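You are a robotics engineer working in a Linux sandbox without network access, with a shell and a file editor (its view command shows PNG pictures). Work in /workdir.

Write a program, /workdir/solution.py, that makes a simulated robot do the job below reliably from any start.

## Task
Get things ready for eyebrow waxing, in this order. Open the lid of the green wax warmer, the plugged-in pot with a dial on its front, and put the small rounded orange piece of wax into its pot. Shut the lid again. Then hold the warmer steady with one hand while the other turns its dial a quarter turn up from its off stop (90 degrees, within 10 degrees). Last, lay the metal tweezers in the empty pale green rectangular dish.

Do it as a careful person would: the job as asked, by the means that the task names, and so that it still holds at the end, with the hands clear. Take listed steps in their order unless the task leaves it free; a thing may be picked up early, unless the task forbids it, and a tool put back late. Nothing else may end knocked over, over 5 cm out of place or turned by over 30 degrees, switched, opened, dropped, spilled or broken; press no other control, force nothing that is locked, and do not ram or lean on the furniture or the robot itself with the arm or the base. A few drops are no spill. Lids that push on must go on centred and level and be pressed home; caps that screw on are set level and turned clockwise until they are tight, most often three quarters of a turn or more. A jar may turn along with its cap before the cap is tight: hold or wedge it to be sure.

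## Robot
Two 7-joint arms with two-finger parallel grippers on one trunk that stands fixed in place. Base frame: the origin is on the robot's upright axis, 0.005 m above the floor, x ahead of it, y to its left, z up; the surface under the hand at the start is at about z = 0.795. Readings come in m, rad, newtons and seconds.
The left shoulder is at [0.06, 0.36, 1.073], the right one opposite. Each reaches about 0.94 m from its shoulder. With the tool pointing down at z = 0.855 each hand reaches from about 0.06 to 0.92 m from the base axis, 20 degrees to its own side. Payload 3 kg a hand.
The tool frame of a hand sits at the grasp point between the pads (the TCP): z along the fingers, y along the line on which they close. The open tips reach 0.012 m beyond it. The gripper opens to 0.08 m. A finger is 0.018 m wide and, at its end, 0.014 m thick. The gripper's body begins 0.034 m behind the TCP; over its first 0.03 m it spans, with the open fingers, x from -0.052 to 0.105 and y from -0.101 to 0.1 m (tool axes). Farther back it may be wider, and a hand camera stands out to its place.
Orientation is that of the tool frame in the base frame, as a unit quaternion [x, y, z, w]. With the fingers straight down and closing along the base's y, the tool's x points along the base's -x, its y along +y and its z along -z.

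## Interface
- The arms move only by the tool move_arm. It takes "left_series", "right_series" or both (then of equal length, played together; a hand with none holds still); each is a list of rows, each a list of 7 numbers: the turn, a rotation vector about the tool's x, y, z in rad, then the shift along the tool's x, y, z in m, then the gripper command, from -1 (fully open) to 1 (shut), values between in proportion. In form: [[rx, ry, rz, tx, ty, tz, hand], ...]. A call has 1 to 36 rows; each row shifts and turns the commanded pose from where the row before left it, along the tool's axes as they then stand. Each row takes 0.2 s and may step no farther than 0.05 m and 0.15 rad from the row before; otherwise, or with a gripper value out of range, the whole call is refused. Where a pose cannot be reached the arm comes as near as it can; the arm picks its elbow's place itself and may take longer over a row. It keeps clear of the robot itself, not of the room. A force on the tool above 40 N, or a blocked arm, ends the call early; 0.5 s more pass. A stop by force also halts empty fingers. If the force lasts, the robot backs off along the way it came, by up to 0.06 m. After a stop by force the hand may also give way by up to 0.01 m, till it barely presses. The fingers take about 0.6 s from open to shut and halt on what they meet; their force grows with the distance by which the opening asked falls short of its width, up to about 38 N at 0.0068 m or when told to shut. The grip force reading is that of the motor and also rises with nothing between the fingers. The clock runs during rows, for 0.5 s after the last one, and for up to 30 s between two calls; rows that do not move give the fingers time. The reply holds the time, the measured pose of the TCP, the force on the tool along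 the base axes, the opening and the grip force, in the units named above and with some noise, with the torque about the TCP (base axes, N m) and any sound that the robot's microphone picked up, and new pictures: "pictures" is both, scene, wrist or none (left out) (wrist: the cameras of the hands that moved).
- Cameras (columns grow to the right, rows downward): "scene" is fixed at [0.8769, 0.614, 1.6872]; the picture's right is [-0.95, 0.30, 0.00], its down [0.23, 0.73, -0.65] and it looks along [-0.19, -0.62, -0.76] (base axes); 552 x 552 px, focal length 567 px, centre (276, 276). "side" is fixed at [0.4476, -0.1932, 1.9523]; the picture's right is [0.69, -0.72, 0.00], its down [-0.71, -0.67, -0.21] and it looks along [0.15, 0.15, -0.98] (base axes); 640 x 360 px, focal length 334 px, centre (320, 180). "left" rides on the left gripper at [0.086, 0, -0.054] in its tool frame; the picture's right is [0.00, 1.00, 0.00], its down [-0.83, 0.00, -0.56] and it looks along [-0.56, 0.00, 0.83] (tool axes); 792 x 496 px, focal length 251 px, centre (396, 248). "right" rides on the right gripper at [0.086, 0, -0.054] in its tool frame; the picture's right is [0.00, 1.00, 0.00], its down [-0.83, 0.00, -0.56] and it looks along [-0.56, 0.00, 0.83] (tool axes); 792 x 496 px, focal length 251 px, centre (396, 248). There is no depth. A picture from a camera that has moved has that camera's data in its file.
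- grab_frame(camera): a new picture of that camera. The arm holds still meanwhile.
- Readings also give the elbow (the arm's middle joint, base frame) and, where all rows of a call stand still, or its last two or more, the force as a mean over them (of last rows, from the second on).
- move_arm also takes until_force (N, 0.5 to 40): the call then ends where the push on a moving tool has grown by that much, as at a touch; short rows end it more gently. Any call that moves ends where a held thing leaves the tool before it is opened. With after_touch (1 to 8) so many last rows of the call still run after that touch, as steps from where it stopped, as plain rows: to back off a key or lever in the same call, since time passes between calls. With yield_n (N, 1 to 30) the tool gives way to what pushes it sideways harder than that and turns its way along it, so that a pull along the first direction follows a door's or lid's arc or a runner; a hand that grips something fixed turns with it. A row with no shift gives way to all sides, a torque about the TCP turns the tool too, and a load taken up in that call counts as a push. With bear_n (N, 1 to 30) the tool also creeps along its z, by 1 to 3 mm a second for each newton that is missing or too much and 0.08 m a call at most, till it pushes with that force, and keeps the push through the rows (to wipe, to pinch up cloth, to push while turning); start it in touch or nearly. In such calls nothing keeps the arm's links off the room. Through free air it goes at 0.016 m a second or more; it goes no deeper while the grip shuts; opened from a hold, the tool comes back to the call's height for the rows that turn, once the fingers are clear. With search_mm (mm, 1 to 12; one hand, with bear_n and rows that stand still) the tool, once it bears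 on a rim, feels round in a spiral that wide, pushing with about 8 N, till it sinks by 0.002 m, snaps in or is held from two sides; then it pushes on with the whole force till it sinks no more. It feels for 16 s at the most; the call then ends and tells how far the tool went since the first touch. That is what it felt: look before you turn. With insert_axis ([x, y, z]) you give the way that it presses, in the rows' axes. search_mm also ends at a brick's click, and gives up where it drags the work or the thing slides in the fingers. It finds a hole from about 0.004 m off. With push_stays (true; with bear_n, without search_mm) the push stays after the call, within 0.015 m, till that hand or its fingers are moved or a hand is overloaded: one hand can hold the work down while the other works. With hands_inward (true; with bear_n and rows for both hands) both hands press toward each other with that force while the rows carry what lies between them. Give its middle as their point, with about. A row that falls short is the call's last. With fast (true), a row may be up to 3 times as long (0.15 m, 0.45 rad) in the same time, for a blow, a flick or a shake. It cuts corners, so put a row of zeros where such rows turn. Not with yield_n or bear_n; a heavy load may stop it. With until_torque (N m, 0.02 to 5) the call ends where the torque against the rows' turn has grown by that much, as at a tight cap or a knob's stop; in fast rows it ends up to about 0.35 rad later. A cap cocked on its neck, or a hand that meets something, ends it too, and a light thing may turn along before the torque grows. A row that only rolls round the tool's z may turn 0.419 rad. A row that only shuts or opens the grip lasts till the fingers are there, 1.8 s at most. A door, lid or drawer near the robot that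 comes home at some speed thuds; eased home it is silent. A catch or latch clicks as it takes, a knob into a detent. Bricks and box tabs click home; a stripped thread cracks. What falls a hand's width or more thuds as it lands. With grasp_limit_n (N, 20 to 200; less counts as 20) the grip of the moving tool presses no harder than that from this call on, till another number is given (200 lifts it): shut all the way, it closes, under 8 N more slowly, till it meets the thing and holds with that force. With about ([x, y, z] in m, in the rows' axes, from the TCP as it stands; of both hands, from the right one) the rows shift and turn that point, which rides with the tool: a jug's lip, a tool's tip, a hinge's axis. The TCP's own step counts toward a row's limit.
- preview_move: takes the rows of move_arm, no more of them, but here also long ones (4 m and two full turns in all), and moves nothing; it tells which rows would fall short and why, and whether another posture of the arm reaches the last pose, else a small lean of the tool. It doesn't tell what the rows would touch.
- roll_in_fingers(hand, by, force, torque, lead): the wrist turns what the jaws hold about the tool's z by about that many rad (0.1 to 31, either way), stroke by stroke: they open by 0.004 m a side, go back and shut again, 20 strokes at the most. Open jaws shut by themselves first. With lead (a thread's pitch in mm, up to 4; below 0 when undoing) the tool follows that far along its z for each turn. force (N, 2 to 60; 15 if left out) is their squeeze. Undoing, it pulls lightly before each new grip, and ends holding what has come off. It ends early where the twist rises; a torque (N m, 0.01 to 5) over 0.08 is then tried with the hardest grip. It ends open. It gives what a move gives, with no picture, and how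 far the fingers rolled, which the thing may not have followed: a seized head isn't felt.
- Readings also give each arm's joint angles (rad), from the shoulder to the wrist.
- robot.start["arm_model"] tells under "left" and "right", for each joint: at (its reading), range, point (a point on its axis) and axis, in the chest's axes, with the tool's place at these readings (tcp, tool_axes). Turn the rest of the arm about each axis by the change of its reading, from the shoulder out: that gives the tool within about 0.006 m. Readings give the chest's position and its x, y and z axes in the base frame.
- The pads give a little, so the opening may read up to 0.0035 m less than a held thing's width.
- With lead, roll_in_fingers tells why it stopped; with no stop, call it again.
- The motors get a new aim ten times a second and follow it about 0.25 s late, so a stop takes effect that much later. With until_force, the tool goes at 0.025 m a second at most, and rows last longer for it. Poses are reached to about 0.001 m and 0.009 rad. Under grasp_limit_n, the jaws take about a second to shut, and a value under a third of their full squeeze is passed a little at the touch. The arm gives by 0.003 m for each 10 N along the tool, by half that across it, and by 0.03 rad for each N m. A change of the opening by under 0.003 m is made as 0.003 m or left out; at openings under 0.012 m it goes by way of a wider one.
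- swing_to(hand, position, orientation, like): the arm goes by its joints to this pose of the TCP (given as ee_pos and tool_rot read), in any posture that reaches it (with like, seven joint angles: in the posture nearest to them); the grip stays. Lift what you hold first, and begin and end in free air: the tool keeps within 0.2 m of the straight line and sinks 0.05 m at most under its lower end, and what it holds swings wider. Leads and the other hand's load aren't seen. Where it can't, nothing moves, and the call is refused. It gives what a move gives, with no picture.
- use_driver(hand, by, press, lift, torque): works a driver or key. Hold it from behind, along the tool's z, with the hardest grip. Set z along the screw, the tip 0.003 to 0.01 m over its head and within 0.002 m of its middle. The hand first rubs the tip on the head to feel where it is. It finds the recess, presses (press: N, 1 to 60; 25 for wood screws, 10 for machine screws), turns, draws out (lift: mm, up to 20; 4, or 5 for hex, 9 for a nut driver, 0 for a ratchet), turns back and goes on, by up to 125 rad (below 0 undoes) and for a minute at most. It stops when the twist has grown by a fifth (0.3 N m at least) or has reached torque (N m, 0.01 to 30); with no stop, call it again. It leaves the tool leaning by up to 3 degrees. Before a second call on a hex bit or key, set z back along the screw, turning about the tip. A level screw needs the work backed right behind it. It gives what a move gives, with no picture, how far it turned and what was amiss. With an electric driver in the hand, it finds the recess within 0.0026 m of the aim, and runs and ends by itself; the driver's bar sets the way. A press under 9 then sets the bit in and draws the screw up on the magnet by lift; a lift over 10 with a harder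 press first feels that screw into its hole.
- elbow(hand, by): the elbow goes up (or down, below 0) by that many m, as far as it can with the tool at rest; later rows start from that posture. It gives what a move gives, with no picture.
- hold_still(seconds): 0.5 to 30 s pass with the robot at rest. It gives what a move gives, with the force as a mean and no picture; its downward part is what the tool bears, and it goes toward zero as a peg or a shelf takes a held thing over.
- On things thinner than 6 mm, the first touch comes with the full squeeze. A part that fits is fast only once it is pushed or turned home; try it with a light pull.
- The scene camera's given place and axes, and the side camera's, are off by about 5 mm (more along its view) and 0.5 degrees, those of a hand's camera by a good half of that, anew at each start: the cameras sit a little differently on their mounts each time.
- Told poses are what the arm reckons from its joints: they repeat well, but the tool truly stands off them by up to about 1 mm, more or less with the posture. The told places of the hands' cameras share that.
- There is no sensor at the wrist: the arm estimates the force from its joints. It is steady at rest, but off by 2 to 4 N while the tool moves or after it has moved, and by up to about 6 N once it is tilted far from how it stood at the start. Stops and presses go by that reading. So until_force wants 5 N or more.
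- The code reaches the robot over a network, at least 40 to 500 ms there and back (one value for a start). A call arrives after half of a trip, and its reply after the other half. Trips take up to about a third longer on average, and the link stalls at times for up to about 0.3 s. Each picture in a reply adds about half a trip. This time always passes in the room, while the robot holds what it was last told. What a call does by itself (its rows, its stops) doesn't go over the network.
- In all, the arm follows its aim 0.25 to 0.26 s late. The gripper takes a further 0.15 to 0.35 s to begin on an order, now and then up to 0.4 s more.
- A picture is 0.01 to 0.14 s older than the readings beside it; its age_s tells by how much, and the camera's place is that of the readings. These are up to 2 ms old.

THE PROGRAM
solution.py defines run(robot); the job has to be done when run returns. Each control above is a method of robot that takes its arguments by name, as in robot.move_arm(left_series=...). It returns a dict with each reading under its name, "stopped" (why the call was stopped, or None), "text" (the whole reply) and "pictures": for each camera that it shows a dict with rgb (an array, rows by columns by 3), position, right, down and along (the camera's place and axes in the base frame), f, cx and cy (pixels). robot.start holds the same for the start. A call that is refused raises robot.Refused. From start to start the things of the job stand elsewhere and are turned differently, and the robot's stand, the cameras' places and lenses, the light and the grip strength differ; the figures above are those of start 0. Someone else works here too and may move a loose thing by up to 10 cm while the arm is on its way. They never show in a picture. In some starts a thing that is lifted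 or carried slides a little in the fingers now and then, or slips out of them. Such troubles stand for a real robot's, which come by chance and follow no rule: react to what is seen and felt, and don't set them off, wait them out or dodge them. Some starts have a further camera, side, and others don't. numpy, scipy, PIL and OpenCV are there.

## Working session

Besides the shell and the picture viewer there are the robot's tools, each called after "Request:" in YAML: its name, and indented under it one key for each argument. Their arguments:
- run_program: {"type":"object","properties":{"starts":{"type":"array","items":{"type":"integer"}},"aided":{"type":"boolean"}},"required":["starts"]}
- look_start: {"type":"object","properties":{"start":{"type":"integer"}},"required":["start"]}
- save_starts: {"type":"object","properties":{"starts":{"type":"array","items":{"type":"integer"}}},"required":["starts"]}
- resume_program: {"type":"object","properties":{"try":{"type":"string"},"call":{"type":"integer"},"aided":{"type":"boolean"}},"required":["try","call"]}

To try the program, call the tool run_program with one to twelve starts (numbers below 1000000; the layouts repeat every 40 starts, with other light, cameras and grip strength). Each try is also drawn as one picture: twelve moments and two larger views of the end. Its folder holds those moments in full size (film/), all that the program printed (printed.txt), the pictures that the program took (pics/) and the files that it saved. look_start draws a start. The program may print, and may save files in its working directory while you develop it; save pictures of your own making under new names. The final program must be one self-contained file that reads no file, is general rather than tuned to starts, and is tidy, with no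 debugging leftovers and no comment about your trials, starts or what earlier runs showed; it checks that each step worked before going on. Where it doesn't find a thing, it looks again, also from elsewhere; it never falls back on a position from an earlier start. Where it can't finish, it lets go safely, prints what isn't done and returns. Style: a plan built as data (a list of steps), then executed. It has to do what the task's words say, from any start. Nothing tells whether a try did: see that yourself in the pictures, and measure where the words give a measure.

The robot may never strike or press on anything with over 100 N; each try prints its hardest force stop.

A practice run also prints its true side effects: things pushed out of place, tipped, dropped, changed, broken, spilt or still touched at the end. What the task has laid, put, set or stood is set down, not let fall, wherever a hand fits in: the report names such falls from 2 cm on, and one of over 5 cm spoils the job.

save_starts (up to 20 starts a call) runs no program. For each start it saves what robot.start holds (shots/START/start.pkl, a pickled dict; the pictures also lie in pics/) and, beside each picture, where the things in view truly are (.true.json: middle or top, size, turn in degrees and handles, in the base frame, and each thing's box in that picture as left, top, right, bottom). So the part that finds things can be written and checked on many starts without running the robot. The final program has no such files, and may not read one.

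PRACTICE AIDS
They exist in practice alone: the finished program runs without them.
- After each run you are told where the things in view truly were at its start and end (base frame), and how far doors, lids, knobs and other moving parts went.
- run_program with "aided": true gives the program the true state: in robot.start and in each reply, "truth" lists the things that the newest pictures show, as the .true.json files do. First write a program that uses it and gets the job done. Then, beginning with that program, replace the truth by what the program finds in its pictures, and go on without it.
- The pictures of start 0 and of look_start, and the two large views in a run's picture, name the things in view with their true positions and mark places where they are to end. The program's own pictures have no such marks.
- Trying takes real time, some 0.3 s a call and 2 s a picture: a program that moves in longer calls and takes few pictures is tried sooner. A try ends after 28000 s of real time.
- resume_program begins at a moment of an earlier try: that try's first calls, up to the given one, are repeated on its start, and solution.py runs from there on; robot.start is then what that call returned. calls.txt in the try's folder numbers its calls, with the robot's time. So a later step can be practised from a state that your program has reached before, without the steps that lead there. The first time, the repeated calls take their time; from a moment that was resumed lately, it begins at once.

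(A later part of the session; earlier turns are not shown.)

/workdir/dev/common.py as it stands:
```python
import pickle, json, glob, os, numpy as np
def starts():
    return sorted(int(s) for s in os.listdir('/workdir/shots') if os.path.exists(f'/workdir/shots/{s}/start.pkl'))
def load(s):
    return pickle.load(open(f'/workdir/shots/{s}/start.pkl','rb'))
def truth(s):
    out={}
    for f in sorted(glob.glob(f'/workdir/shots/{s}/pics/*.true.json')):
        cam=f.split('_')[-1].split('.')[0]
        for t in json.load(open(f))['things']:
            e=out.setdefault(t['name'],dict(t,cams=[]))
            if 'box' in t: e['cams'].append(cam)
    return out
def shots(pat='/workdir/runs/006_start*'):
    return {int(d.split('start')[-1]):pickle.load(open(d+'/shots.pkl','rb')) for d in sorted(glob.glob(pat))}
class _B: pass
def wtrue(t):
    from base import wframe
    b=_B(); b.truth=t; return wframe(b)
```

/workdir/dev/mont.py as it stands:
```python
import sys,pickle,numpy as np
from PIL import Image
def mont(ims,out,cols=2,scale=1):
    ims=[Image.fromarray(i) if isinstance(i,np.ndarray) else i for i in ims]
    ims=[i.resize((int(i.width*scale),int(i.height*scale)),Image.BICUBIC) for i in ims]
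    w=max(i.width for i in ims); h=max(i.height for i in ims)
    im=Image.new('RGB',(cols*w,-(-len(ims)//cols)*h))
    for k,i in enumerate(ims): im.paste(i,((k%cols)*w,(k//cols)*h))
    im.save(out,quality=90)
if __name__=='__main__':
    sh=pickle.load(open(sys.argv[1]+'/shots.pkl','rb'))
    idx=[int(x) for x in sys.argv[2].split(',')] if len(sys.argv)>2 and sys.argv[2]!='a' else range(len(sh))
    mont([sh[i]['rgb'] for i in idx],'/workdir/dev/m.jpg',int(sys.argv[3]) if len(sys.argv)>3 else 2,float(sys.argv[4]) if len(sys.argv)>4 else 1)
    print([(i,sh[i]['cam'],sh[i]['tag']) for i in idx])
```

View /workdir/dev/m.jpg

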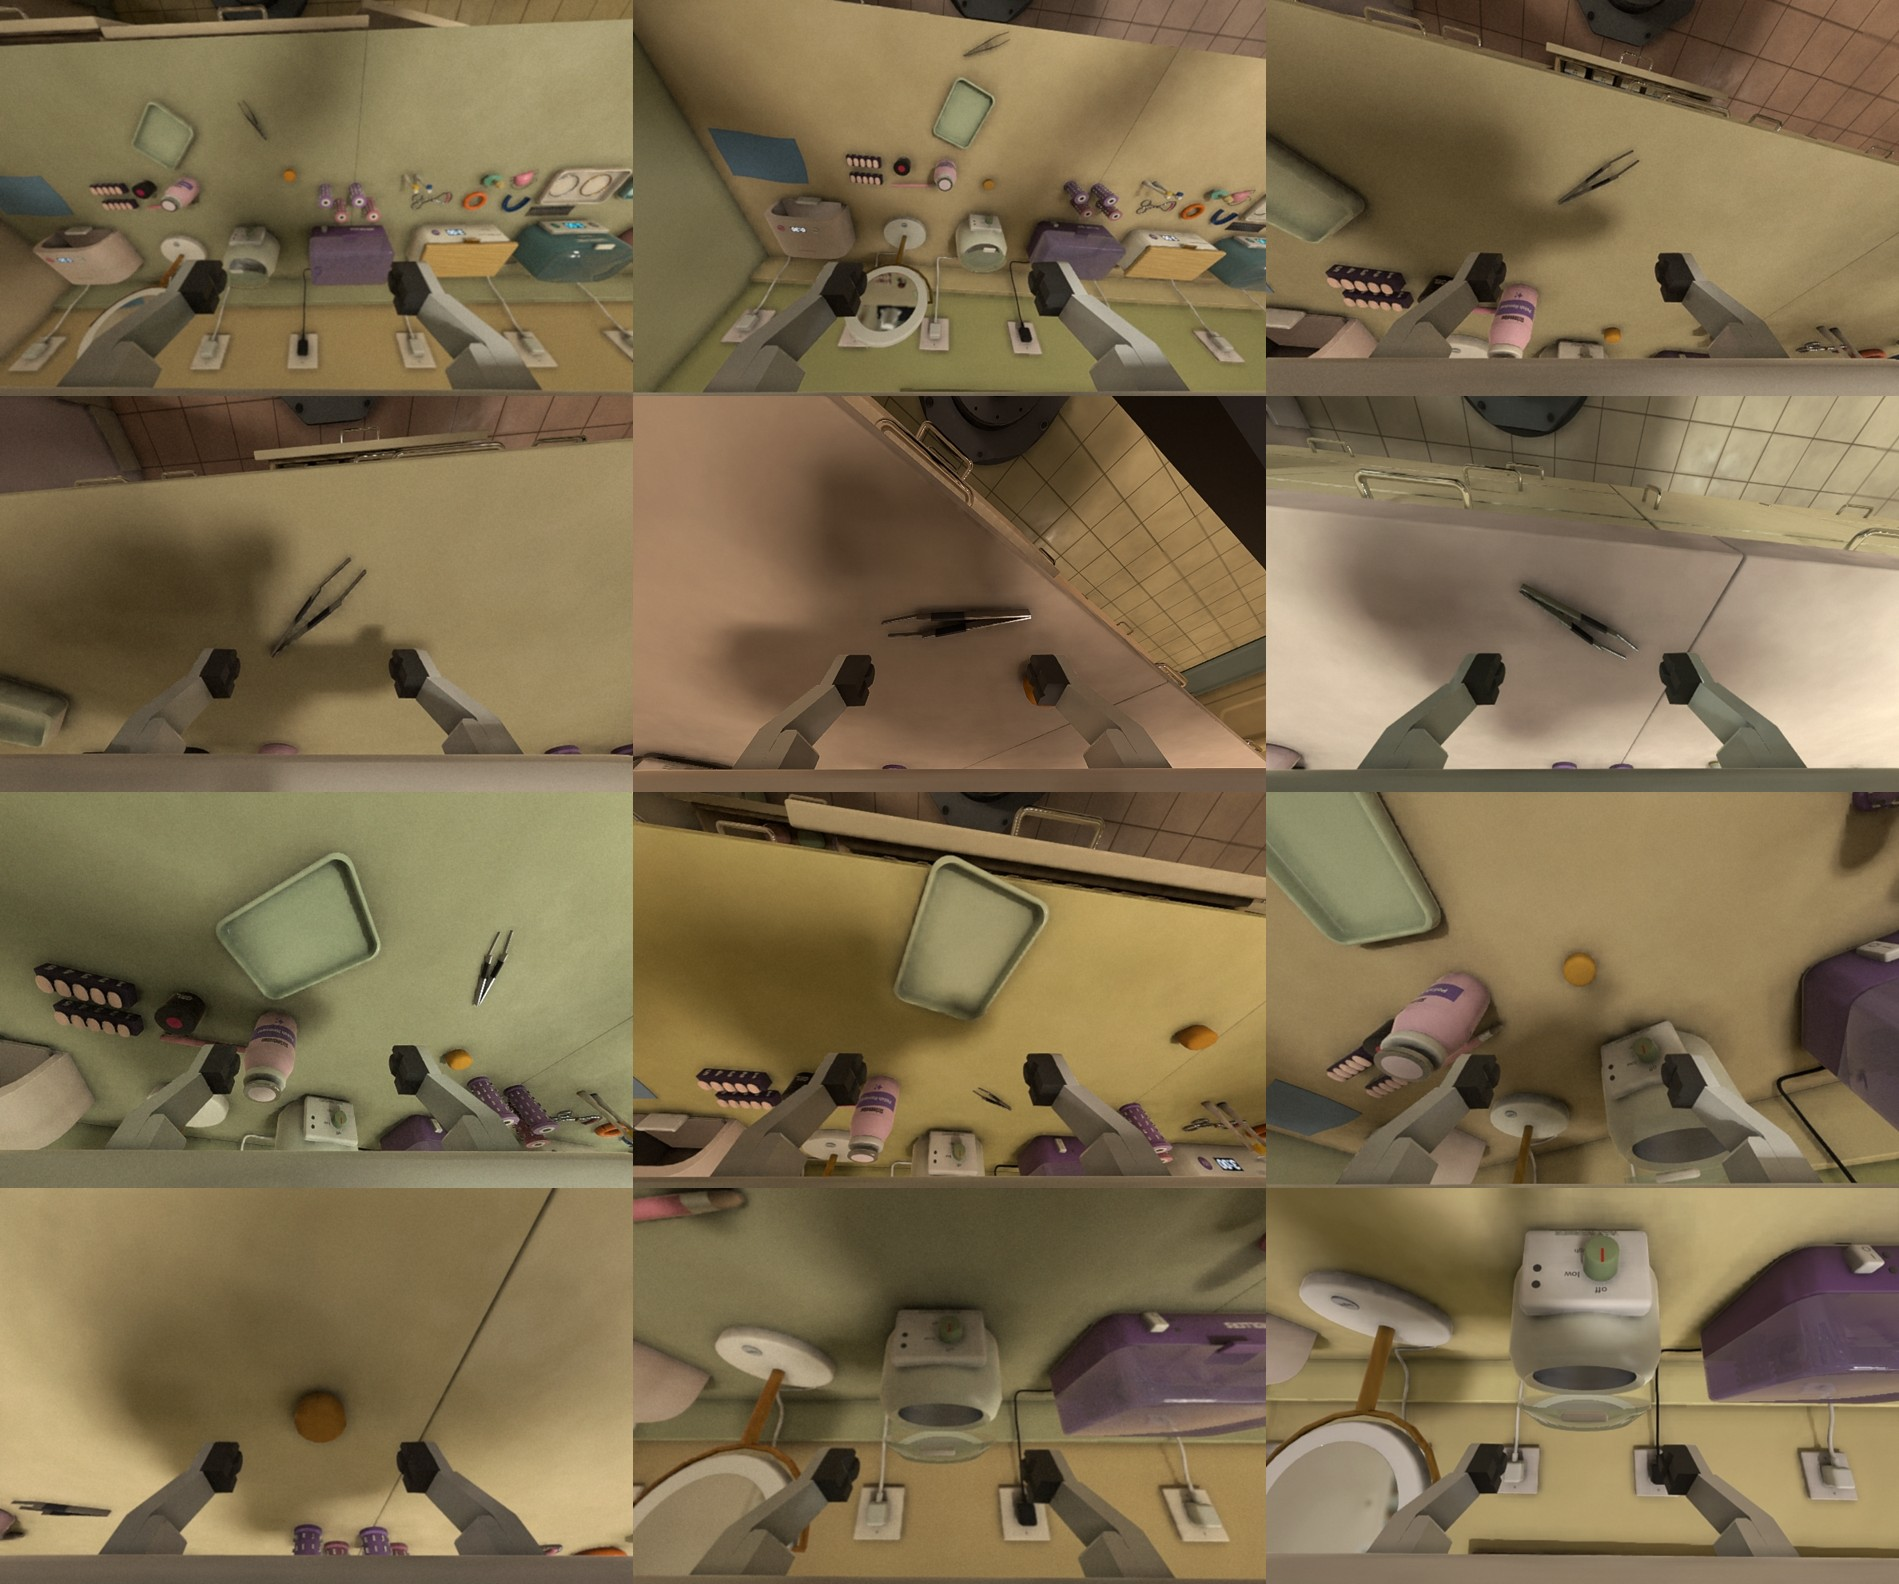

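```bash
mkdir -p /workdir/src && cd /workdir/src && cat > a_head.py <<'E'
"""Gets things ready for eyebrow waxing: wax into the warmer, dial up, tweezers into the dish.

Lengths are in m and angles in degrees, except for joint angles and rotation vectors.
"""
import itertools
from collections import namedtuple

import cv2
import numpy as np
from scipy import ndimage
from scipy.spatial.transform import Rotation

HANDS = ("left", "right")
SIDE = {"left": 1, "right": -1}
OTHER = {"left": "right", "right": "left"}
X, Y, Z = np.eye(3)
JAW = 0.08

# The warmer, in its own frame: origin under its axis, x toward its back, z up.
BODY_RADIUS, SHOULDER_Z, RIM_RADIUS, RIM_Z = 0.075, 0.079, 0.065, 0.099
POT_RADIUS, POT_FLOOR = 0.052, 0.056
PANEL_X, PANEL_HALF, PANEL_LOW, PANEL_HIGH = -0.0825, 0.043, 0.007, 0.069
LAMPS = np.array([[PANEL_X, -0.0335, 0.041], [PANEL_X, -0.0335, 0.054]])
DIAL_FACE, DIAL_RADIUS = np.array([-0.097, 0.010, 0.041]), 0.0115
HINGE, TAB_REACH, TAB_WIDTH = np.array([0.0685, 0.0, 0.1012]), 0.143, 0.030
DIAL_GOAL = 90.0

WAX_RADIUS, WAX_HEIGHT = 0.016, 0.018
TWEEZERS_LENGTH, TWEEZERS_HEIGHT = 0.091, 0.006
DISH_LENGTH, DISH_WIDTH, DISH_HEIGHT, DISH_FLOOR = 0.130, 0.095, 0.018, 0.004


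class Trouble(Exception):
    """A step did not work out; it may be tried again."""


# ---------------------------------------------------------------- geometry

def unit(v):
    v = np.asarray(v, float)
    return v / (np.linalg.norm(v, axis=-1, keepdims=True) + 1e-12)


def spin(axis, degrees):
    """Rotation matrices about one unit axis, for an angle or an array of angles."""
    k = np.cross(np.eye(3), axis)
    a = np.radians(degrees)[..., None, None]
    return np.eye(3) + np.sin(a) * k + (1 - np.cos(a)) * (k @ k)


def aim(heading=0.0, tilt=0.0, roll=0.0):
    """Tool axes, tilted from straight down toward the heading; at roll 0 the camera trails below."""
    return spin(Z, heading) @ spin(Y, 180.0 - tilt) @ spin(Z, roll)


def wrap(degrees):
    return (degrees + 180.0) % 360.0 - 180.0


def bearing(v):
    return np.degrees(np.arctan2(v[..., 1], v[..., 0]))


def place(poses, points):
    """Points of a thing's frame in the base frame, for one pose (x, y, z, yaw) or many."""
    poses, points = np.asarray(poses, float), np.asarray(points, float)
    turned = points @ np.swapaxes(spin(Z, poses[..., 3]), -1, -2)
    return turned + (poses[:3] if poses.ndim == 1 else poses[:, None, :3])


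def ring(centre, radius, u, v, count=16):
    a = np.linspace(0, 2 * np.pi, count, endpoint=False)[:, None]
    return np.asarray(centre) + radius * (np.cos(a) * u + np.sin(a) * v)


def strokes(corners, count=1, closed=False):
    """An outline as short strokes, count to a side: rows 2i and 2i + 1 are the ends of one."""
    corners = np.asarray(corners, float)
    ends = np.roll(corners, -1, 0) if closed else corners[1:]
    t = ((np.arange(count)[:, None] + [0.45, 0.55]) / count).reshape(-1, 1)
    return np.concatenate([a + t * (b - a) for a, b in zip(corners, ends)])


def climb(score, start, spread, rounds=12, samples=160):
    """Maximises a score that rates many parameter vectors at once (cross-entropy search)."""
    rng = np.random.default_rng(0)
    mean, root = np.array(start, float), np.diag(np.asarray(spread, float))
    best = mean
    for _ in range(rounds):
        trial = mean + rng.standard_normal((samples, len(root))) @ root
        trial[0], trial[1] = best, mean
        rating = score(trial)
        elite = trial[np.argsort(-rating)[:samples // 7]]
        root = (elite - (mean + elite.mean(0)) / 2) / np.sqrt(len(elite))
        best, mean = elite[0], elite.mean(0)
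    return best, float(rating.max())


E
cat > b_view.py <<'E'
# ---------------------------------------------------------------- pictures

class View:
    """A picture with its camera. Channels: log brightness, redness and yellowness."""

    def __init__(self, picture, position, axes, hand_points=()):
        self.position, self.axes, self.f = position, axes, picture["f"]
        self.centre = np.array([picture["cx"], picture["cy"]]) - 0.5
        r, g, b = np.moveaxis(np.log(picture["rgb"].astype(np.float32) + 12), 2, 0)
        self.blurs = {0: np.dstack([(r + g + b) / 3, r - g, (r + g) / 2 - b])}
        self.free = np.ones(r.shape, np.float32)
        for part in hand_points:
            hull = cv2.convexHull(np.round(self.project(part)).astype(np.int32))
            cv2.fillConvexPoly(self.free, hull, 0)

    def image(self, blur):
        if blur not in self.blurs:
            self.blurs[blur] = cv2.GaussianBlur(self.blurs[0], (0, 0), blur)
        return self.blurs[blur]

    def project(self, points):
        local = (points - self.position) @ self.axes
        return self.centre + self.f * local[..., :2] / np.maximum(local[..., 2:], 1e-3)

    def rays(self, pixels):
        flat = (np.asarray(pixels, float) - self.centre) / self.f
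        return flat @ self.axes[:, :2].T + self.axes[:, 2]

    def on_level(self, pixels, z):
        rays = self.rays(pixels)
        return self.position + rays * (z - self.position[2]) / np.minimum(rays[..., 2:], -1e-3)

    @staticmethod
    def read(image, pixels, border=cv2.BORDER_REPLICATE):
        grid = np.clip(pixels, -9, 9999).astype(np.float32).reshape(-1, pixels.shape[-2], 2)
        values = cv2.remap(image, grid, None, cv2.INTER_LINEAR, borderMode=border)
        return values.reshape(pixels.shape[:-1] + image.shape[2:])

    def colours(self, points, blur=1.0):
        return self.read(self.image(blur), self.project(points))

    def sees(self, points):
        return self.read(self.free, self.project(points), cv2.BORDER_CONSTANT)

    def steps(self, ends, blur=1.0):
        """The change of each channel across strokes, from their left to their right."""
        pixels = self.project(ends)
        first, second = pixels[..., 0::2, :], pixels[..., 1::2, :]
        across = unit(second - first)[..., ::-1] * [-blur, blur]
        middle, image = (first + second) / 2, self.image(blur)
        return self.read(image, middle + across) - self.read(image, middle - across)


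def soft(value, scale):
    """Squashes into -1..1, so that no single strong edge rules a score."""
    return value / (np.abs(value) + scale)


def strength(steps):
    return np.sqrt(steps ** 2 @ np.array([1.0, 6.0, 2.0], np.float32))


E
cd ../dev && cat > fing.py <<'E'
exec(open('/workdir/src/a_head.py').read()); exec(open('/workdir/src/b_view.py').read())
from common import *
from mont import mont
np.set_printoptions(precision=2,suppress=True,linewidth=200)
MOUNT=np.array([.086,0,-.054]); MAX=np.array([[0,1,0],[-.827,0,-.5622],[-.5622,0,.827]]).T
org=np.array([100,300]); px=lambda x,y: org+(np.array([x,y])+.5)/2.5-.5
d=load(0); 
from scipy.optimize import least_squares
L={'tipW':(370,54),'tipP':(402,54),'rearP':(355,146),'rearW':(315,146),'farP':(400,211),'farI':(455,211),'knee':(115,283),'foot':(32,402),'crook':(288,334),'wedge':(310,370)}
Rr={'tipW':(1073,52),'tipP':(1045,52),'rearP':(1090,144),'rearW':(1127,143),'farP':(1048,209),'farI':(992,209),'knee':(1315,276),'foot':(1395,397),'crook':(1153,330),'wedge':(1130,365)}
for off in ([0,0,0],):
    v=View(d['pictures']['left'],MOUNT+MAX@off,MAX)
    for k in L:
        x=-.009 if k in('farP','farI','crook','wedge') else .009
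        if k in('knee','foot','crook','wedge'): x*=1.15
        o=[]
        for q in (L[k],Rr[k]):
            r=v.rays(px(*q)); o.append(v.position+r*(x-v.position[0])/r[0])
        print(k,'y',1000*(o[1][1]-o[0][1])/2-40,'z',1000*(o[0][2]+o[1][2])/2)
# mean rows of tip edge, far edge, body edge over all cameras
rows=[]
for s in starts():
    d=load(s)
    for h in HANDS:
        g=cv2.GaussianBlur(np.log(d['pictures'][h]['rgb'].mean(2)+12),(0,0),1); gy=np.gradient(g,axis=0)
        a=-(gy[300:335,264:282].mean(1)+gy[300:335,505:522].mean(1)); b=gy[365:400,266:282].mean(1)+gy[365:400,504:520].mean(1); c=np.abs(gy[425:490,150:650]).mean(1)
        rows.append([300+a.argmax(),365+b.argmax(),425+c.argmax()])
rows=np.array(rows); print(rows[0],rows.mean(0),rows.std(0),rows.min(0),rows.max(0))
E
python fing.py
```

```text
tipW y 13.684948227549256 z 9.41305065363475
tipP y 9.103134279343834 z 9.41305065363475
rearP y 8.769081192397088 z -5.766925322509945
rearW y 13.915084479747136 z -5.694937015159995
farP y 8.549597583169955 z -5.013712985120881
farI y 0.23261455270122866 z -5.013712985120881
knee y 25.636596463192205 z -22.50781297436781
foot y 25.198830438671067 z -32.916151399542485
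crook y 16.702282928988858 z -20.131651068741995
wedge y 11.686018586947952 z -23.9488505126317
[321 384 460] [320.96 384.88 462.66] [ 5.25  5.05 11.05] [304 375 440] [329 396 489]
```

```bash
cd /workdir && ls dev src runs && cat src/a_head.py src/b_view.py
```

```text
dev:
base.py
common.py
e1.py
e2.py
e3.py
e4.py
fing.py
geo.py
kin.py
m.jpg
m2.jpg
m_scene0.jpg
m_scene1.jpg
m_scene2.jpg
m_w.jpg
mont.py

runs:
003_start0
004_start12
005_start0
006_start16
006_start18
006_start22
006_start3
006_start32
006_start33
006_start5
006_start6

src:
a_head.py
b_view.py
"""Gets things ready for eyebrow waxing: wax into the warmer, dial up, tweezers into the dish.

Lengths are in m and angles in degrees, except for joint angles and rotation vectors.
"""
import itertools
from collections import namedtuple

import cv2
import numpy as np
from scipy import ndimage
from scipy.spatial.transform import Rotation

HANDS = ("left", "right")
SIDE = {"left": 1, "right": -1}
OTHER = {"left": "right", "right": "left"}
X, Y, Z = np.eye(3)
JAW = 0.08

# The warmer, in its own frame: origin under its axis, x toward its back, z up.
BODY_RADIUS, SHOULDER_Z, RIM_RADIUS, RIM_Z = 0.075, 0.079, 0.065, 0.099
POT_RADIUS, POT_FLOOR = 0.052, 0.056
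PANEL_X, PANEL_HALF, PANEL_LOW, PANEL_HIGH = -0.0825, 0.043, 0.007, 0.069
LAMPS = np.array([[PANEL_X, -0.0335, 0.041], [PANEL_X, -0.0335, 0.054]])
DIAL_FACE, DIAL_RADIUS = np.array([-0.097, 0.010, 0.041]), 0.0115
HINGE, TAB_REACH, TAB_WIDTH = np.array([0.0685, 0.0, 0.1012]), 0.143, 0.030
DIAL_GOAL = 90.0

WAX_RADIUS, WAX_HEIGHT = 0.016, 0.018
TWEEZERS_LENGTH, TWEEZERS_HEIGHT = 0.091, 0.006
DISH_LENGTH, DISH_WIDTH, DISH_HEIGHT, DISH_FLOOR = 0.130, 0.095, 0.018, 0.004


class Trouble(Exception):
    """A step did not work out; it may be tried again."""


# ---------------------------------------------------------------- geometry

def unit(v):
    v = np.asarray(v, float)
    return v / (np.linalg.norm(v, axis=-1, keepdims=True) + 1e-12)


def spin(axis, degrees):
    """Rotation matrices about one unit axis, for an angle or an array of angles."""
    k = np.cross(np.eye(3), axis)
    a = np.radians(degrees)[..., None, None]
    return np.eye(3) + np.sin(a) * k + (1 - np.cos(a)) * (k @ k)


def aim(heading=0.0, tilt=0.0, roll=0.0):
    """Tool axes, tilted from straight down toward the heading; at roll 0 the camera trails below."""
    return spin(Z, heading) @ spin(Y, 180.0 - tilt) @ spin(Z, roll)


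def wrap(degrees):
    return (degrees + 180.0) % 360.0 - 180.0


def bearing(v):
    return np.degrees(np.arctan2(v[..., 1], v[..., 0]))


def place(poses, points):
    """Points of a thing's frame in the base frame, for one pose (x, y, z, yaw) or many."""
    poses, points = np.asarray(poses, float), np.asarray(points, float)
    turned = points @ np.swapaxes(spin(Z, poses[..., 3]), -1, -2)
    return turned + (poses[:3] if poses.ndim == 1 else poses[:, None, :3])


def ring(centre, radius, u, v, count=16):
    a = np.linspace(0, 2 * np.pi, count, endpoint=False)[:, None]
    return np.asarray(centre) + radius * (np.cos(a) * u + np.sin(a) * v)


def strokes(corners, count=1, closed=False):
    """An outline as short strokes, count to a side: rows 2i and 2i + 1 are the ends of one."""
    corners = np.asarray(corners, float)
    ends = np.roll(corners, -1, 0) if closed else corners[1:]
    t = ((np.arange(count)[:, None] + [0.45, 0.55]) / count).reshape(-1, 1)
    return np.concatenate([a + t * (b - a) for a, b in zip(corners, ends)])


def climb(score, start, spread, rounds=12, samples=160):
    """Maximises a score that rates many parameter vectors at once (cross-entropy search)."""
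    rng = np.random.default_rng(0)
    mean, root = np.array(start, float), np.diag(np.asarray(spread, float))
    best = mean
    for _ in range(rounds):
        trial = mean + rng.standard_normal((samples, len(root))) @ root
        trial[0], trial[1] = best, mean
        rating = score(trial)
        elite = trial[np.argsort(-rating)[:samples // 7]]
        root = (elite - (mean + elite.mean(0)) / 2) / np.sqrt(len(elite))
        best, mean = elite[0], elite.mean(0)
    return best, float(rating.max())


# ---------------------------------------------------------------- pictures

class View:
    """A picture with its camera. Channels: log brightness, redness and yellowness."""

    def __init__(self, picture, position, axes, hand_points=()):
        self.position, self.axes, self.f = position, axes, picture["f"]
        self.centre = np.array([picture["cx"], picture["cy"]]) - 0.5
        r, g, b = np.moveaxis(np.log(picture["rgb"].astype(np.float32) + 12), 2, 0)
        self.blurs = {0: np.dstack([(r + g + b) / 3, r - g, (r + g) / 2 - b])}
        self.free = np.ones(r.shape, np.float32)
        for part in hand_points:
            hull = cv2.convexHull(np.round(self.project(part)).astype(np.int32))
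            cv2.fillConvexPoly(self.free, hull, 0)

    def image(self, blur):
        if blur not in self.blurs:
            self.blurs[blur] = cv2.GaussianBlur(self.blurs[0], (0, 0), blur)
        return self.blurs[blur]

    def project(self, points):
        local = (points - self.position) @ self.axes
        return self.centre + self.f * local[..., :2] / np.maximum(local[..., 2:], 1e-3)

    def rays(self, pixels):
        flat = (np.asarray(pixels, float) - self.centre) / self.f
        return flat @ self.axes[:, :2].T + self.axes[:, 2]

    def on_level(self, pixels, z):
        rays = self.rays(pixels)
        return self.position + rays * (z - self.position[2]) / np.minimum(rays[..., 2:], -1e-3)

    @staticmethod
    def read(image, pixels, border=cv2.BORDER_REPLICATE):
        grid = np.clip(pixels, -9, 9999).astype(np.float32).reshape(-1, pixels.shape[-2], 2)
        values = cv2.remap(image, grid, None, cv2.INTER_LINEAR, borderMode=border)
        return values.reshape(pixels.shape[:-1] + image.shape[2:])

    def colours(self, points, blur=1.0):
        return self.read(self.image(blur), self.project(points))

    def sees(self, points):
        return self.read(self.free, self.project(points), cv2.BORDER_CONSTANT)

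    def steps(self, ends, blur=1.0):
        """The change of each channel across strokes, from their left to their right."""
        pixels = self.project(ends)
        first, second = pixels[..., 0::2, :], pixels[..., 1::2, :]
        across = unit(second - first)[..., ::-1] * [-blur, blur]
        middle, image = (first + second) / 2, self.image(blur)
        return self.read(image, middle + across) - self.read(image, middle - across)


def soft(value, scale):
    """Squashes into -1..1, so that no single strong edge rules a score."""
    return value / (np.abs(value) + scale)


def strength(steps):
    return np.sqrt(steps ** 2 @ np.array([1.0, 6.0, 2.0], np.float32))
```

```bash
cd /workdir/dev && cat common.py base.py kin.py geo.py mont.py fing.py
```

```text
import pickle, json, glob, os, numpy as np
def starts():
    return sorted(int(s) for s in os.listdir('/workdir/shots') if os.path.exists(f'/workdir/shots/{s}/start.pkl'))
def load(s):
    return pickle.load(open(f'/workdir/shots/{s}/start.pkl','rb'))
def truth(s):
    out={}
    for f in sorted(glob.glob(f'/workdir/shots/{s}/pics/*.true.json')):
        cam=f.split('_')[-1].split('.')[0]
        for t in json.load(open(f))['things']:
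            e=out.setdefault(t['name'],dict(t,cams=[]))
            if 'box' in t: e['cams'].append(cam)
    return out
def shots(pat='/workdir/runs/006_start*'):
    return {int(d.split('start')[-1]):pickle.load(open(d+'/shots.pkl','rb')) for d in sorted(glob.glob(pat))}
class _B: pass
def wtrue(t):
    from base import wframe
    b=_B(); b.truth=t; return wframe(b)
import numpy as np, cv2, pickle
from scipy.spatial.transform import Rotation as Rot

def unit(v):
    v=np.asarray(v,float); return v/np.linalg.norm(v)
def rot(axis,a):
    return Rot.from_rotvec(unit(axis)*a).as_matrix()
D=np.radians
DOWN=np.diag([-1.,1.,-1.])
def ori(heading=0,tilt=0,roll=0):
    """tool z tilted from straight down toward the heading; roll 0: camera on the near/low side"""
    return rot([0,0,1],D(heading))@rot([0,1,0],-D(tilt))@DOWN@rot([0,0,1],D(roll))

class Bot:
    def __init__(s,robot):
        s.r=robot; s.last=dict(robot.start); s.grip={h:1-2*min(robot.start[h+'_grip_width'],.08)/.08 for h in('left','right')}; s.n=0; s.truth={}; s.shots=[]
        s.take(robot.start)
    def take(s,rep):
        s.last.update(rep)
        for t in rep.get('truth',[]) if isinstance(rep.get('truth',[]),list) else rep['truth'].get('things',[]):
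            s.truth[t['name']]=t
        return rep
    def pose(s,h):
        return np.array(s.last[h+'_ee_pos']),Rot.from_quat(s.last[h+'_tool_rot']).as_matrix()
    def rows(s,h,way,step=.04,turn=.13,grip=None):
        p,R=s.pose(h); out=[]
        if grip is not None: s.grip[h]=grip
        for q,Q in way:
            q=np.asarray(q,float); Q=R if Q is None else Q
            rv=Rot.from_matrix(R.T@Q).as_rotvec()
            n=max(1,int(np.ceil(max(np.linalg.norm(q-p)/step,np.linalg.norm(rv)/turn))))
            for i in range(n):
                Ri=R@Rot.from_rotvec(rv*i/n).as_matrix()
                out.append([*(rv/n),*(Ri.T@(q-p)/n),s.grip[h]])
            p,R=q,Q
        return [[float(x) for x in r] for r in out]
    def path(s,h,way,step=.04,turn=.13,grip=None,**kw):
        rows=s.rows(h,way,step,turn,grip)
        for i in range(0,len(rows),36):
            rep=s.take(s.r.move_arm(**{h+'_series':rows[i:i+36]},**kw))
            if rep['stopped']: break
        p,R=s.pose(h); q,Q=way[-1]
        print(h,'t',rep['time_s'],'at',p,'err',np.round(p-q,4),'ang',None if Q is None else round(Rot.from_matrix(R.T@Q).magnitude(),3),'F',rep[h+'_contact_force'],'T',rep[h+'_wrist_torque'],'w',rep[h+'_grip_width'],'stop',rep['stopped'], [l for l in rep['text'].split('\n') if not l.startswith(("left","right","chest","time_s"))])
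        return rep
    def go(s,h,p,R=None,**kw): return s.path(h,[(p,R)],**kw)
    def swing(s,h,p,R,like=None):
        kw={} if like is None else {'like':[float(x) for x in like]}
        rep=s.take(s.r.swing_to(hand=h,position=[float(x) for x in p],orientation=[float(x) for x in Rot.from_matrix(R).as_quat()],**kw))
        print('swing',h,rep['time_s'],rep[h+'_ee_pos'],rep[h+'_joint angles'],rep['stopped']); return rep
    def jaw(s,h,w,**kw):
        s.grip[h]=float(np.clip(1-2*w/.08,-1,1))
        rep=s.take(s.r.move_arm(**{h+'_series':[[0,0,0,0,0,0,s.grip[h]]]},**kw))
        print('jaw',h,rep[h+'_grip_width'],rep[h+'_finger_force'],rep[h+'_contact_force'],rep['stopped']); return rep
    def snap(s,cam,tag=''):
        rep=s.take(s.r.grab_frame(camera=cam)); pic=dict(rep['pictures'][cam])
        pic.update(cam=cam,tag=tag,truth=dict(s.truth),pose={h:s.pose(h) for h in('left','right')},width={h:s.last[h+'_grip_width'] for h in('left','right')})
        s.shots.append(pic); return pic
    def dump(s):
        pickle.dump(s.shots,open('shots.pkl','wb'))
def wframe(b):
    t=b.truth; piv=np.array(t['wax warmer lid']['pivot']); d=np.array(t['wax warmer dial']['pivot'])
    v=piv-d; yaw=np.arctan2(v[1],v[0])-np.arctan2(-.01,.151)
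    Rw=rot([0,0,1],yaw); O=(piv-Rw@[.0685,0,.101]+d-Rw@[-.0825,.01,.041])/2
    return O,Rw,np.degrees(yaw)
def state(b):
    t=b.truth; print('   TRUTH lid',t['wax warmer lid']['now'],'dial',t['wax warmer dial']['now'],'W',t['wax warmer']['centre'],t['wax warmer']['yaw'],t['wax warmer']['tilt'],'q',b.last['left_joint angles'],b.last['right_joint angles'])
def spin(axis, angle):
    """Rotation matrices about one unit axis, for an angle or an array of angles."""
    k = np.cross(np.eye(3), axis)
    a = np.asarray(angle, float)[..., None, None]
    return np.eye(3) + np.sin(a) * k + (1 - np.cos(a)) * (k @ k)

class Arm:
    def __init__(s, start, hand):
        m = start['arm_model'][hand]
        C, c = np.array(start['chest axes']).T, np.array(start['chest position'])
        s.at = np.array(m['at']); s.lo, s.hi = np.array(m['range']).T
        s.pt = np.array(m['point']) @ C.T + c
        s.ax = np.array([unit(C @ a) for a in m['axis']])
        s.tcp = C @ m['tcp'] + c
        s.R = Rot.from_matrix(C @ np.array(m['tool_axes']).T).as_matrix()
        S, E0, E, W = s.pt[0], s.pt[2], s.pt[3], s.pt[4]
        f = s.ax[4] * np.sign(s.ax[4] @ (W - E))
        b = s.ax[5] * (-1 if hand == 'left' else 1)
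        T = lambda *v: s.tcp + s.R @ np.array(v)
        balls = [(2, S + (E0 - S) * t, .06) for t in (.4, .7)]
        balls += [(3, E + s.ax[3] * t, .062) for t in (-.05, .05)]
        balls += [(4, W - f * t + b * u, r) for t, u, r in ((.36, 0, .06), (.29, 0, .06), (.23, .005, .058), (.18, .035, .048), (.13, .065, .04), (.07, .085, .04), (0, .08, .053), (0, .04, .05))]
        balls += [(5, W - b * .01, .056), (5, (W + T(0, 0, -.207)) / 2, .052)]
        balls += [(6, T(0, 0, -z), r) for z, r in ((.25, .045), (.21, .048), (.17, .046), (.14, .046), (.105, .032))]
        s.nlink = len(balls)
        balls += [(6, T(0, y, -z), .023) for y in np.linspace(-.081, .081, 9) for z in (.056, .09)]
        balls += [(6, T(0, y, -.13), .022) for y in (-.072, .072)]
        balls += [(6, T(x, y, -.041), .008) for x in (-.012, .012) for y in np.linspace(-.092, .092, 15)]
        balls += [(6, T(-.039, 0, -z), .02) for z in (.058, .072)]
        balls += [(6, T(.093, 0, -.064), .021), (6, T(.068, 0, -.075), .009), (6, T(.045, 0, -.085), .009)]
        s.link = np.array([x[0] for x in balls]); s.ball = np.array([x[1] for x in balls]); s.rad = np.array([x[2] for x in balls])
    def chain(s, q):
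        q = np.atleast_2d(q); n = len(q)
        R, t = np.tile(np.eye(3), (n, 1, 1)), np.zeros((n, 3)); Rs, ts = [], []
        for i in range(7):
            Q = spin(s.ax[i], q[:, i] - s.at[i])
            t = t + np.einsum('nij,nj->ni', R, s.pt[i] - Q @ s.pt[i]); R = R @ Q
            Rs.append(R); ts.append(t)
        return np.stack(Rs, 1), np.stack(ts, 1)
    def fk(s, q):
        R, t = s.chain(q); return R[:, 6] @ s.tcp + t[:, 6], R[:, 6] @ s.R
    def balls(s, q):
        R, t = s.chain(q); return np.einsum('nkij,kj->nki', R[:, s.link], s.ball) + t[:, s.link]
    def ik(s, q, p, Q, n=12):
        q = np.atleast_2d(q).astype(float)
        for _ in range(n):
            R, t = s.chain(q); tp = R[:, 6] @ s.tcp + t[:, 6]
            e = np.c_[p - tp, .3 * Rot.from_matrix(Q @ np.swapaxes(R[:, 6] @ s.R, 1, 2)).as_rotvec()]
            err = np.linalg.norm(e, axis=1)
            if err.max() < 2e-4: break
            a = np.einsum('nkij,kj->nki', R, s.ax); o = np.einsum('nkij,kj->nki', R, s.pt) + t
            J = np.concatenate([np.cross(a, tp[:, None] - o), .3 * a], 2)
            dq = (J @ np.linalg.solve(np.swapaxes(J, 1, 2) @ J + 1e-4 * np.eye(6), e[..., None]))[..., 0]
            dq *= np.minimum(1, .5 / (np.abs(dq).max(1, keepdims=True) + 1e-9))
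            q = np.clip(q + dq, s.lo, s.hi)
        return q, err
    def follow(s, q, way, step=.04, turn=.13):
        q = np.atleast_2d(q); p, R = s.fk(q); p, R = p[0], R[0]; out = []; worst = 0
        for t, Q in way:
            rv = Rot.from_matrix(R.T @ Q).as_rotvec(); t = np.array(t)
            n = max(1, int(np.ceil(max(np.linalg.norm(t - p) / step, np.linalg.norm(rv) / turn))))
            for i in range(1, n + 1):
                q, e = s.ik(q, p + (t - p) * i / n, R @ Rot.from_rotvec(rv * i / n).as_matrix()); out.append(q); worst = np.maximum(worst, e)
            p, R = t, Q
        return np.array(out), worst
import numpy as np
def camR(p): return np.array([p['right'],p['down'],p['along']],float)
def proj(p,X):
    c=(np.asarray(X,float)-p['position'])@camR(p).T
    return np.stack([p['cx']-.5+p['f']*c[...,0]/c[...,2],p['cy']-.5+p['f']*c[...,1]/c[...,2]],-1)
def ray(p,uv):
    d=np.array([(uv[0]+.5-p['cx'])/p['f'],(uv[1]+.5-p['cy'])/p['f'],1])@camR(p); return d/np.linalg.norm(d)
def tri(obs):
    A=np.zeros((3,3));b=np.zeros(3)
    for p,uv in obs:
        d=ray(p,uv);M=np.eye(3)-np.outer(d,d);A+=M;b+=M@p['position']
    X=np.linalg.solve(A,b); return X,[np.round(proj(p,X)-uv,1) for p,uv in obs]
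def onplane(p,uv,n,c):
    d=ray(p,uv); n=np.array(n,float); return p['position']+d*(c-n@p['position'])/(n@d)
import sys,pickle,numpy as np
from PIL import Image
def mont(ims,out,cols=2,scale=1):
    ims=[Image.fromarray(i) if isinstance(i,np.ndarray) else i for i in ims]
    ims=[i.resize((int(i.width*scale),int(i.height*scale)),Image.BICUBIC) for i in ims]
    w=max(i.width for i in ims); h=max(i.height for i in ims)
    im=Image.new('RGB',(cols*w,-(-len(ims)//cols)*h))
    for k,i in enumerate(ims): im.paste(i,((k%cols)*w,(k//cols)*h))
    im.save(out,quality=90)
if __name__=='__main__':
    sh=pickle.load(open(sys.argv[1]+'/shots.pkl','rb'))
    idx=[int(x) for x in sys.argv[2].split(',')] if len(sys.argv)>2 and sys.argv[2]!='a' else range(len(sh))
    mont([sh[i]['rgb'] for i in idx],'/workdir/dev/m.jpg',int(sys.argv[3]) if len(sys.argv)>3 else 2,float(sys.argv[4]) if len(sys.argv)>4 else 1)
    print([(i,sh[i]['cam'],sh[i]['tag']) for i in idx])
exec(open('/workdir/src/a_head.py').read()); exec(open('/workdir/src/b_view.py').read())
from common import *
from mont import mont
np.set_printoptions(precision=2,suppress=True,linewidth=200)
MOUNT=np.array([.086,0,-.054]); MAX=np.array([[0,1,0],[-.827,0,-.5622],[-.5622,0,.827]]).T
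org=np.array([100,300]); px=lambda x,y: org+(np.array([x,y])+.5)/2.5-.5
d=load(0); 
from scipy.optimize import least_squares
L={'tipW':(370,54),'tipP':(402,54),'rearP':(355,146),'rearW':(315,146),'farP':(400,211),'farI':(455,211),'knee':(115,283),'foot':(32,402),'crook':(288,334),'wedge':(310,370)}
Rr={'tipW':(1073,52),'tipP':(1045,52),'rearP':(1090,144),'rearW':(1127,143),'farP':(1048,209),'farI':(992,209),'knee':(1315,276),'foot':(1395,397),'crook':(1153,330),'wedge':(1130,365)}
for off in ([0,0,0],):
    v=View(d['pictures']['left'],MOUNT+MAX@off,MAX)
    for k in L:
        x=-.009 if k in('farP','farI','crook','wedge') else .009
        if k in('knee','foot','crook','wedge'): x*=1.15
        o=[]
        for q in (L[k],Rr[k]):
            r=v.rays(px(*q)); o.append(v.position+r*(x-v.position[0])/r[0])
        print(k,'y',1000*(o[1][1]-o[0][1])/2-40,'z',1000*(o[0][2]+o[1][2])/2)
# mean rows of tip edge, far edge, body edge over all cameras
rows=[]
for s in starts():
    d=load(s)
    for h in HANDS:
        g=cv2.GaussianBlur(np.log(d['pictures'][h]['rgb'].mean(2)+12),(0,0),1); gy=np.gradient(g,axis=0)
        a=-(gy[300:335,264:282].mean(1)+gy[300:335,505:522].mean(1)); b=gy[365:400,266:282].mean(1)+gy[365:400,504:520].mean(1); c=np.abs(gy[425:490,150:650]).mean(1)
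        rows.append([300+a.argmax(),365+b.argmax(),425+c.argmax()])
rows=np.array(rows); print(rows[0],rows.mean(0),rows.std(0),rows.min(0),rows.max(0))
```

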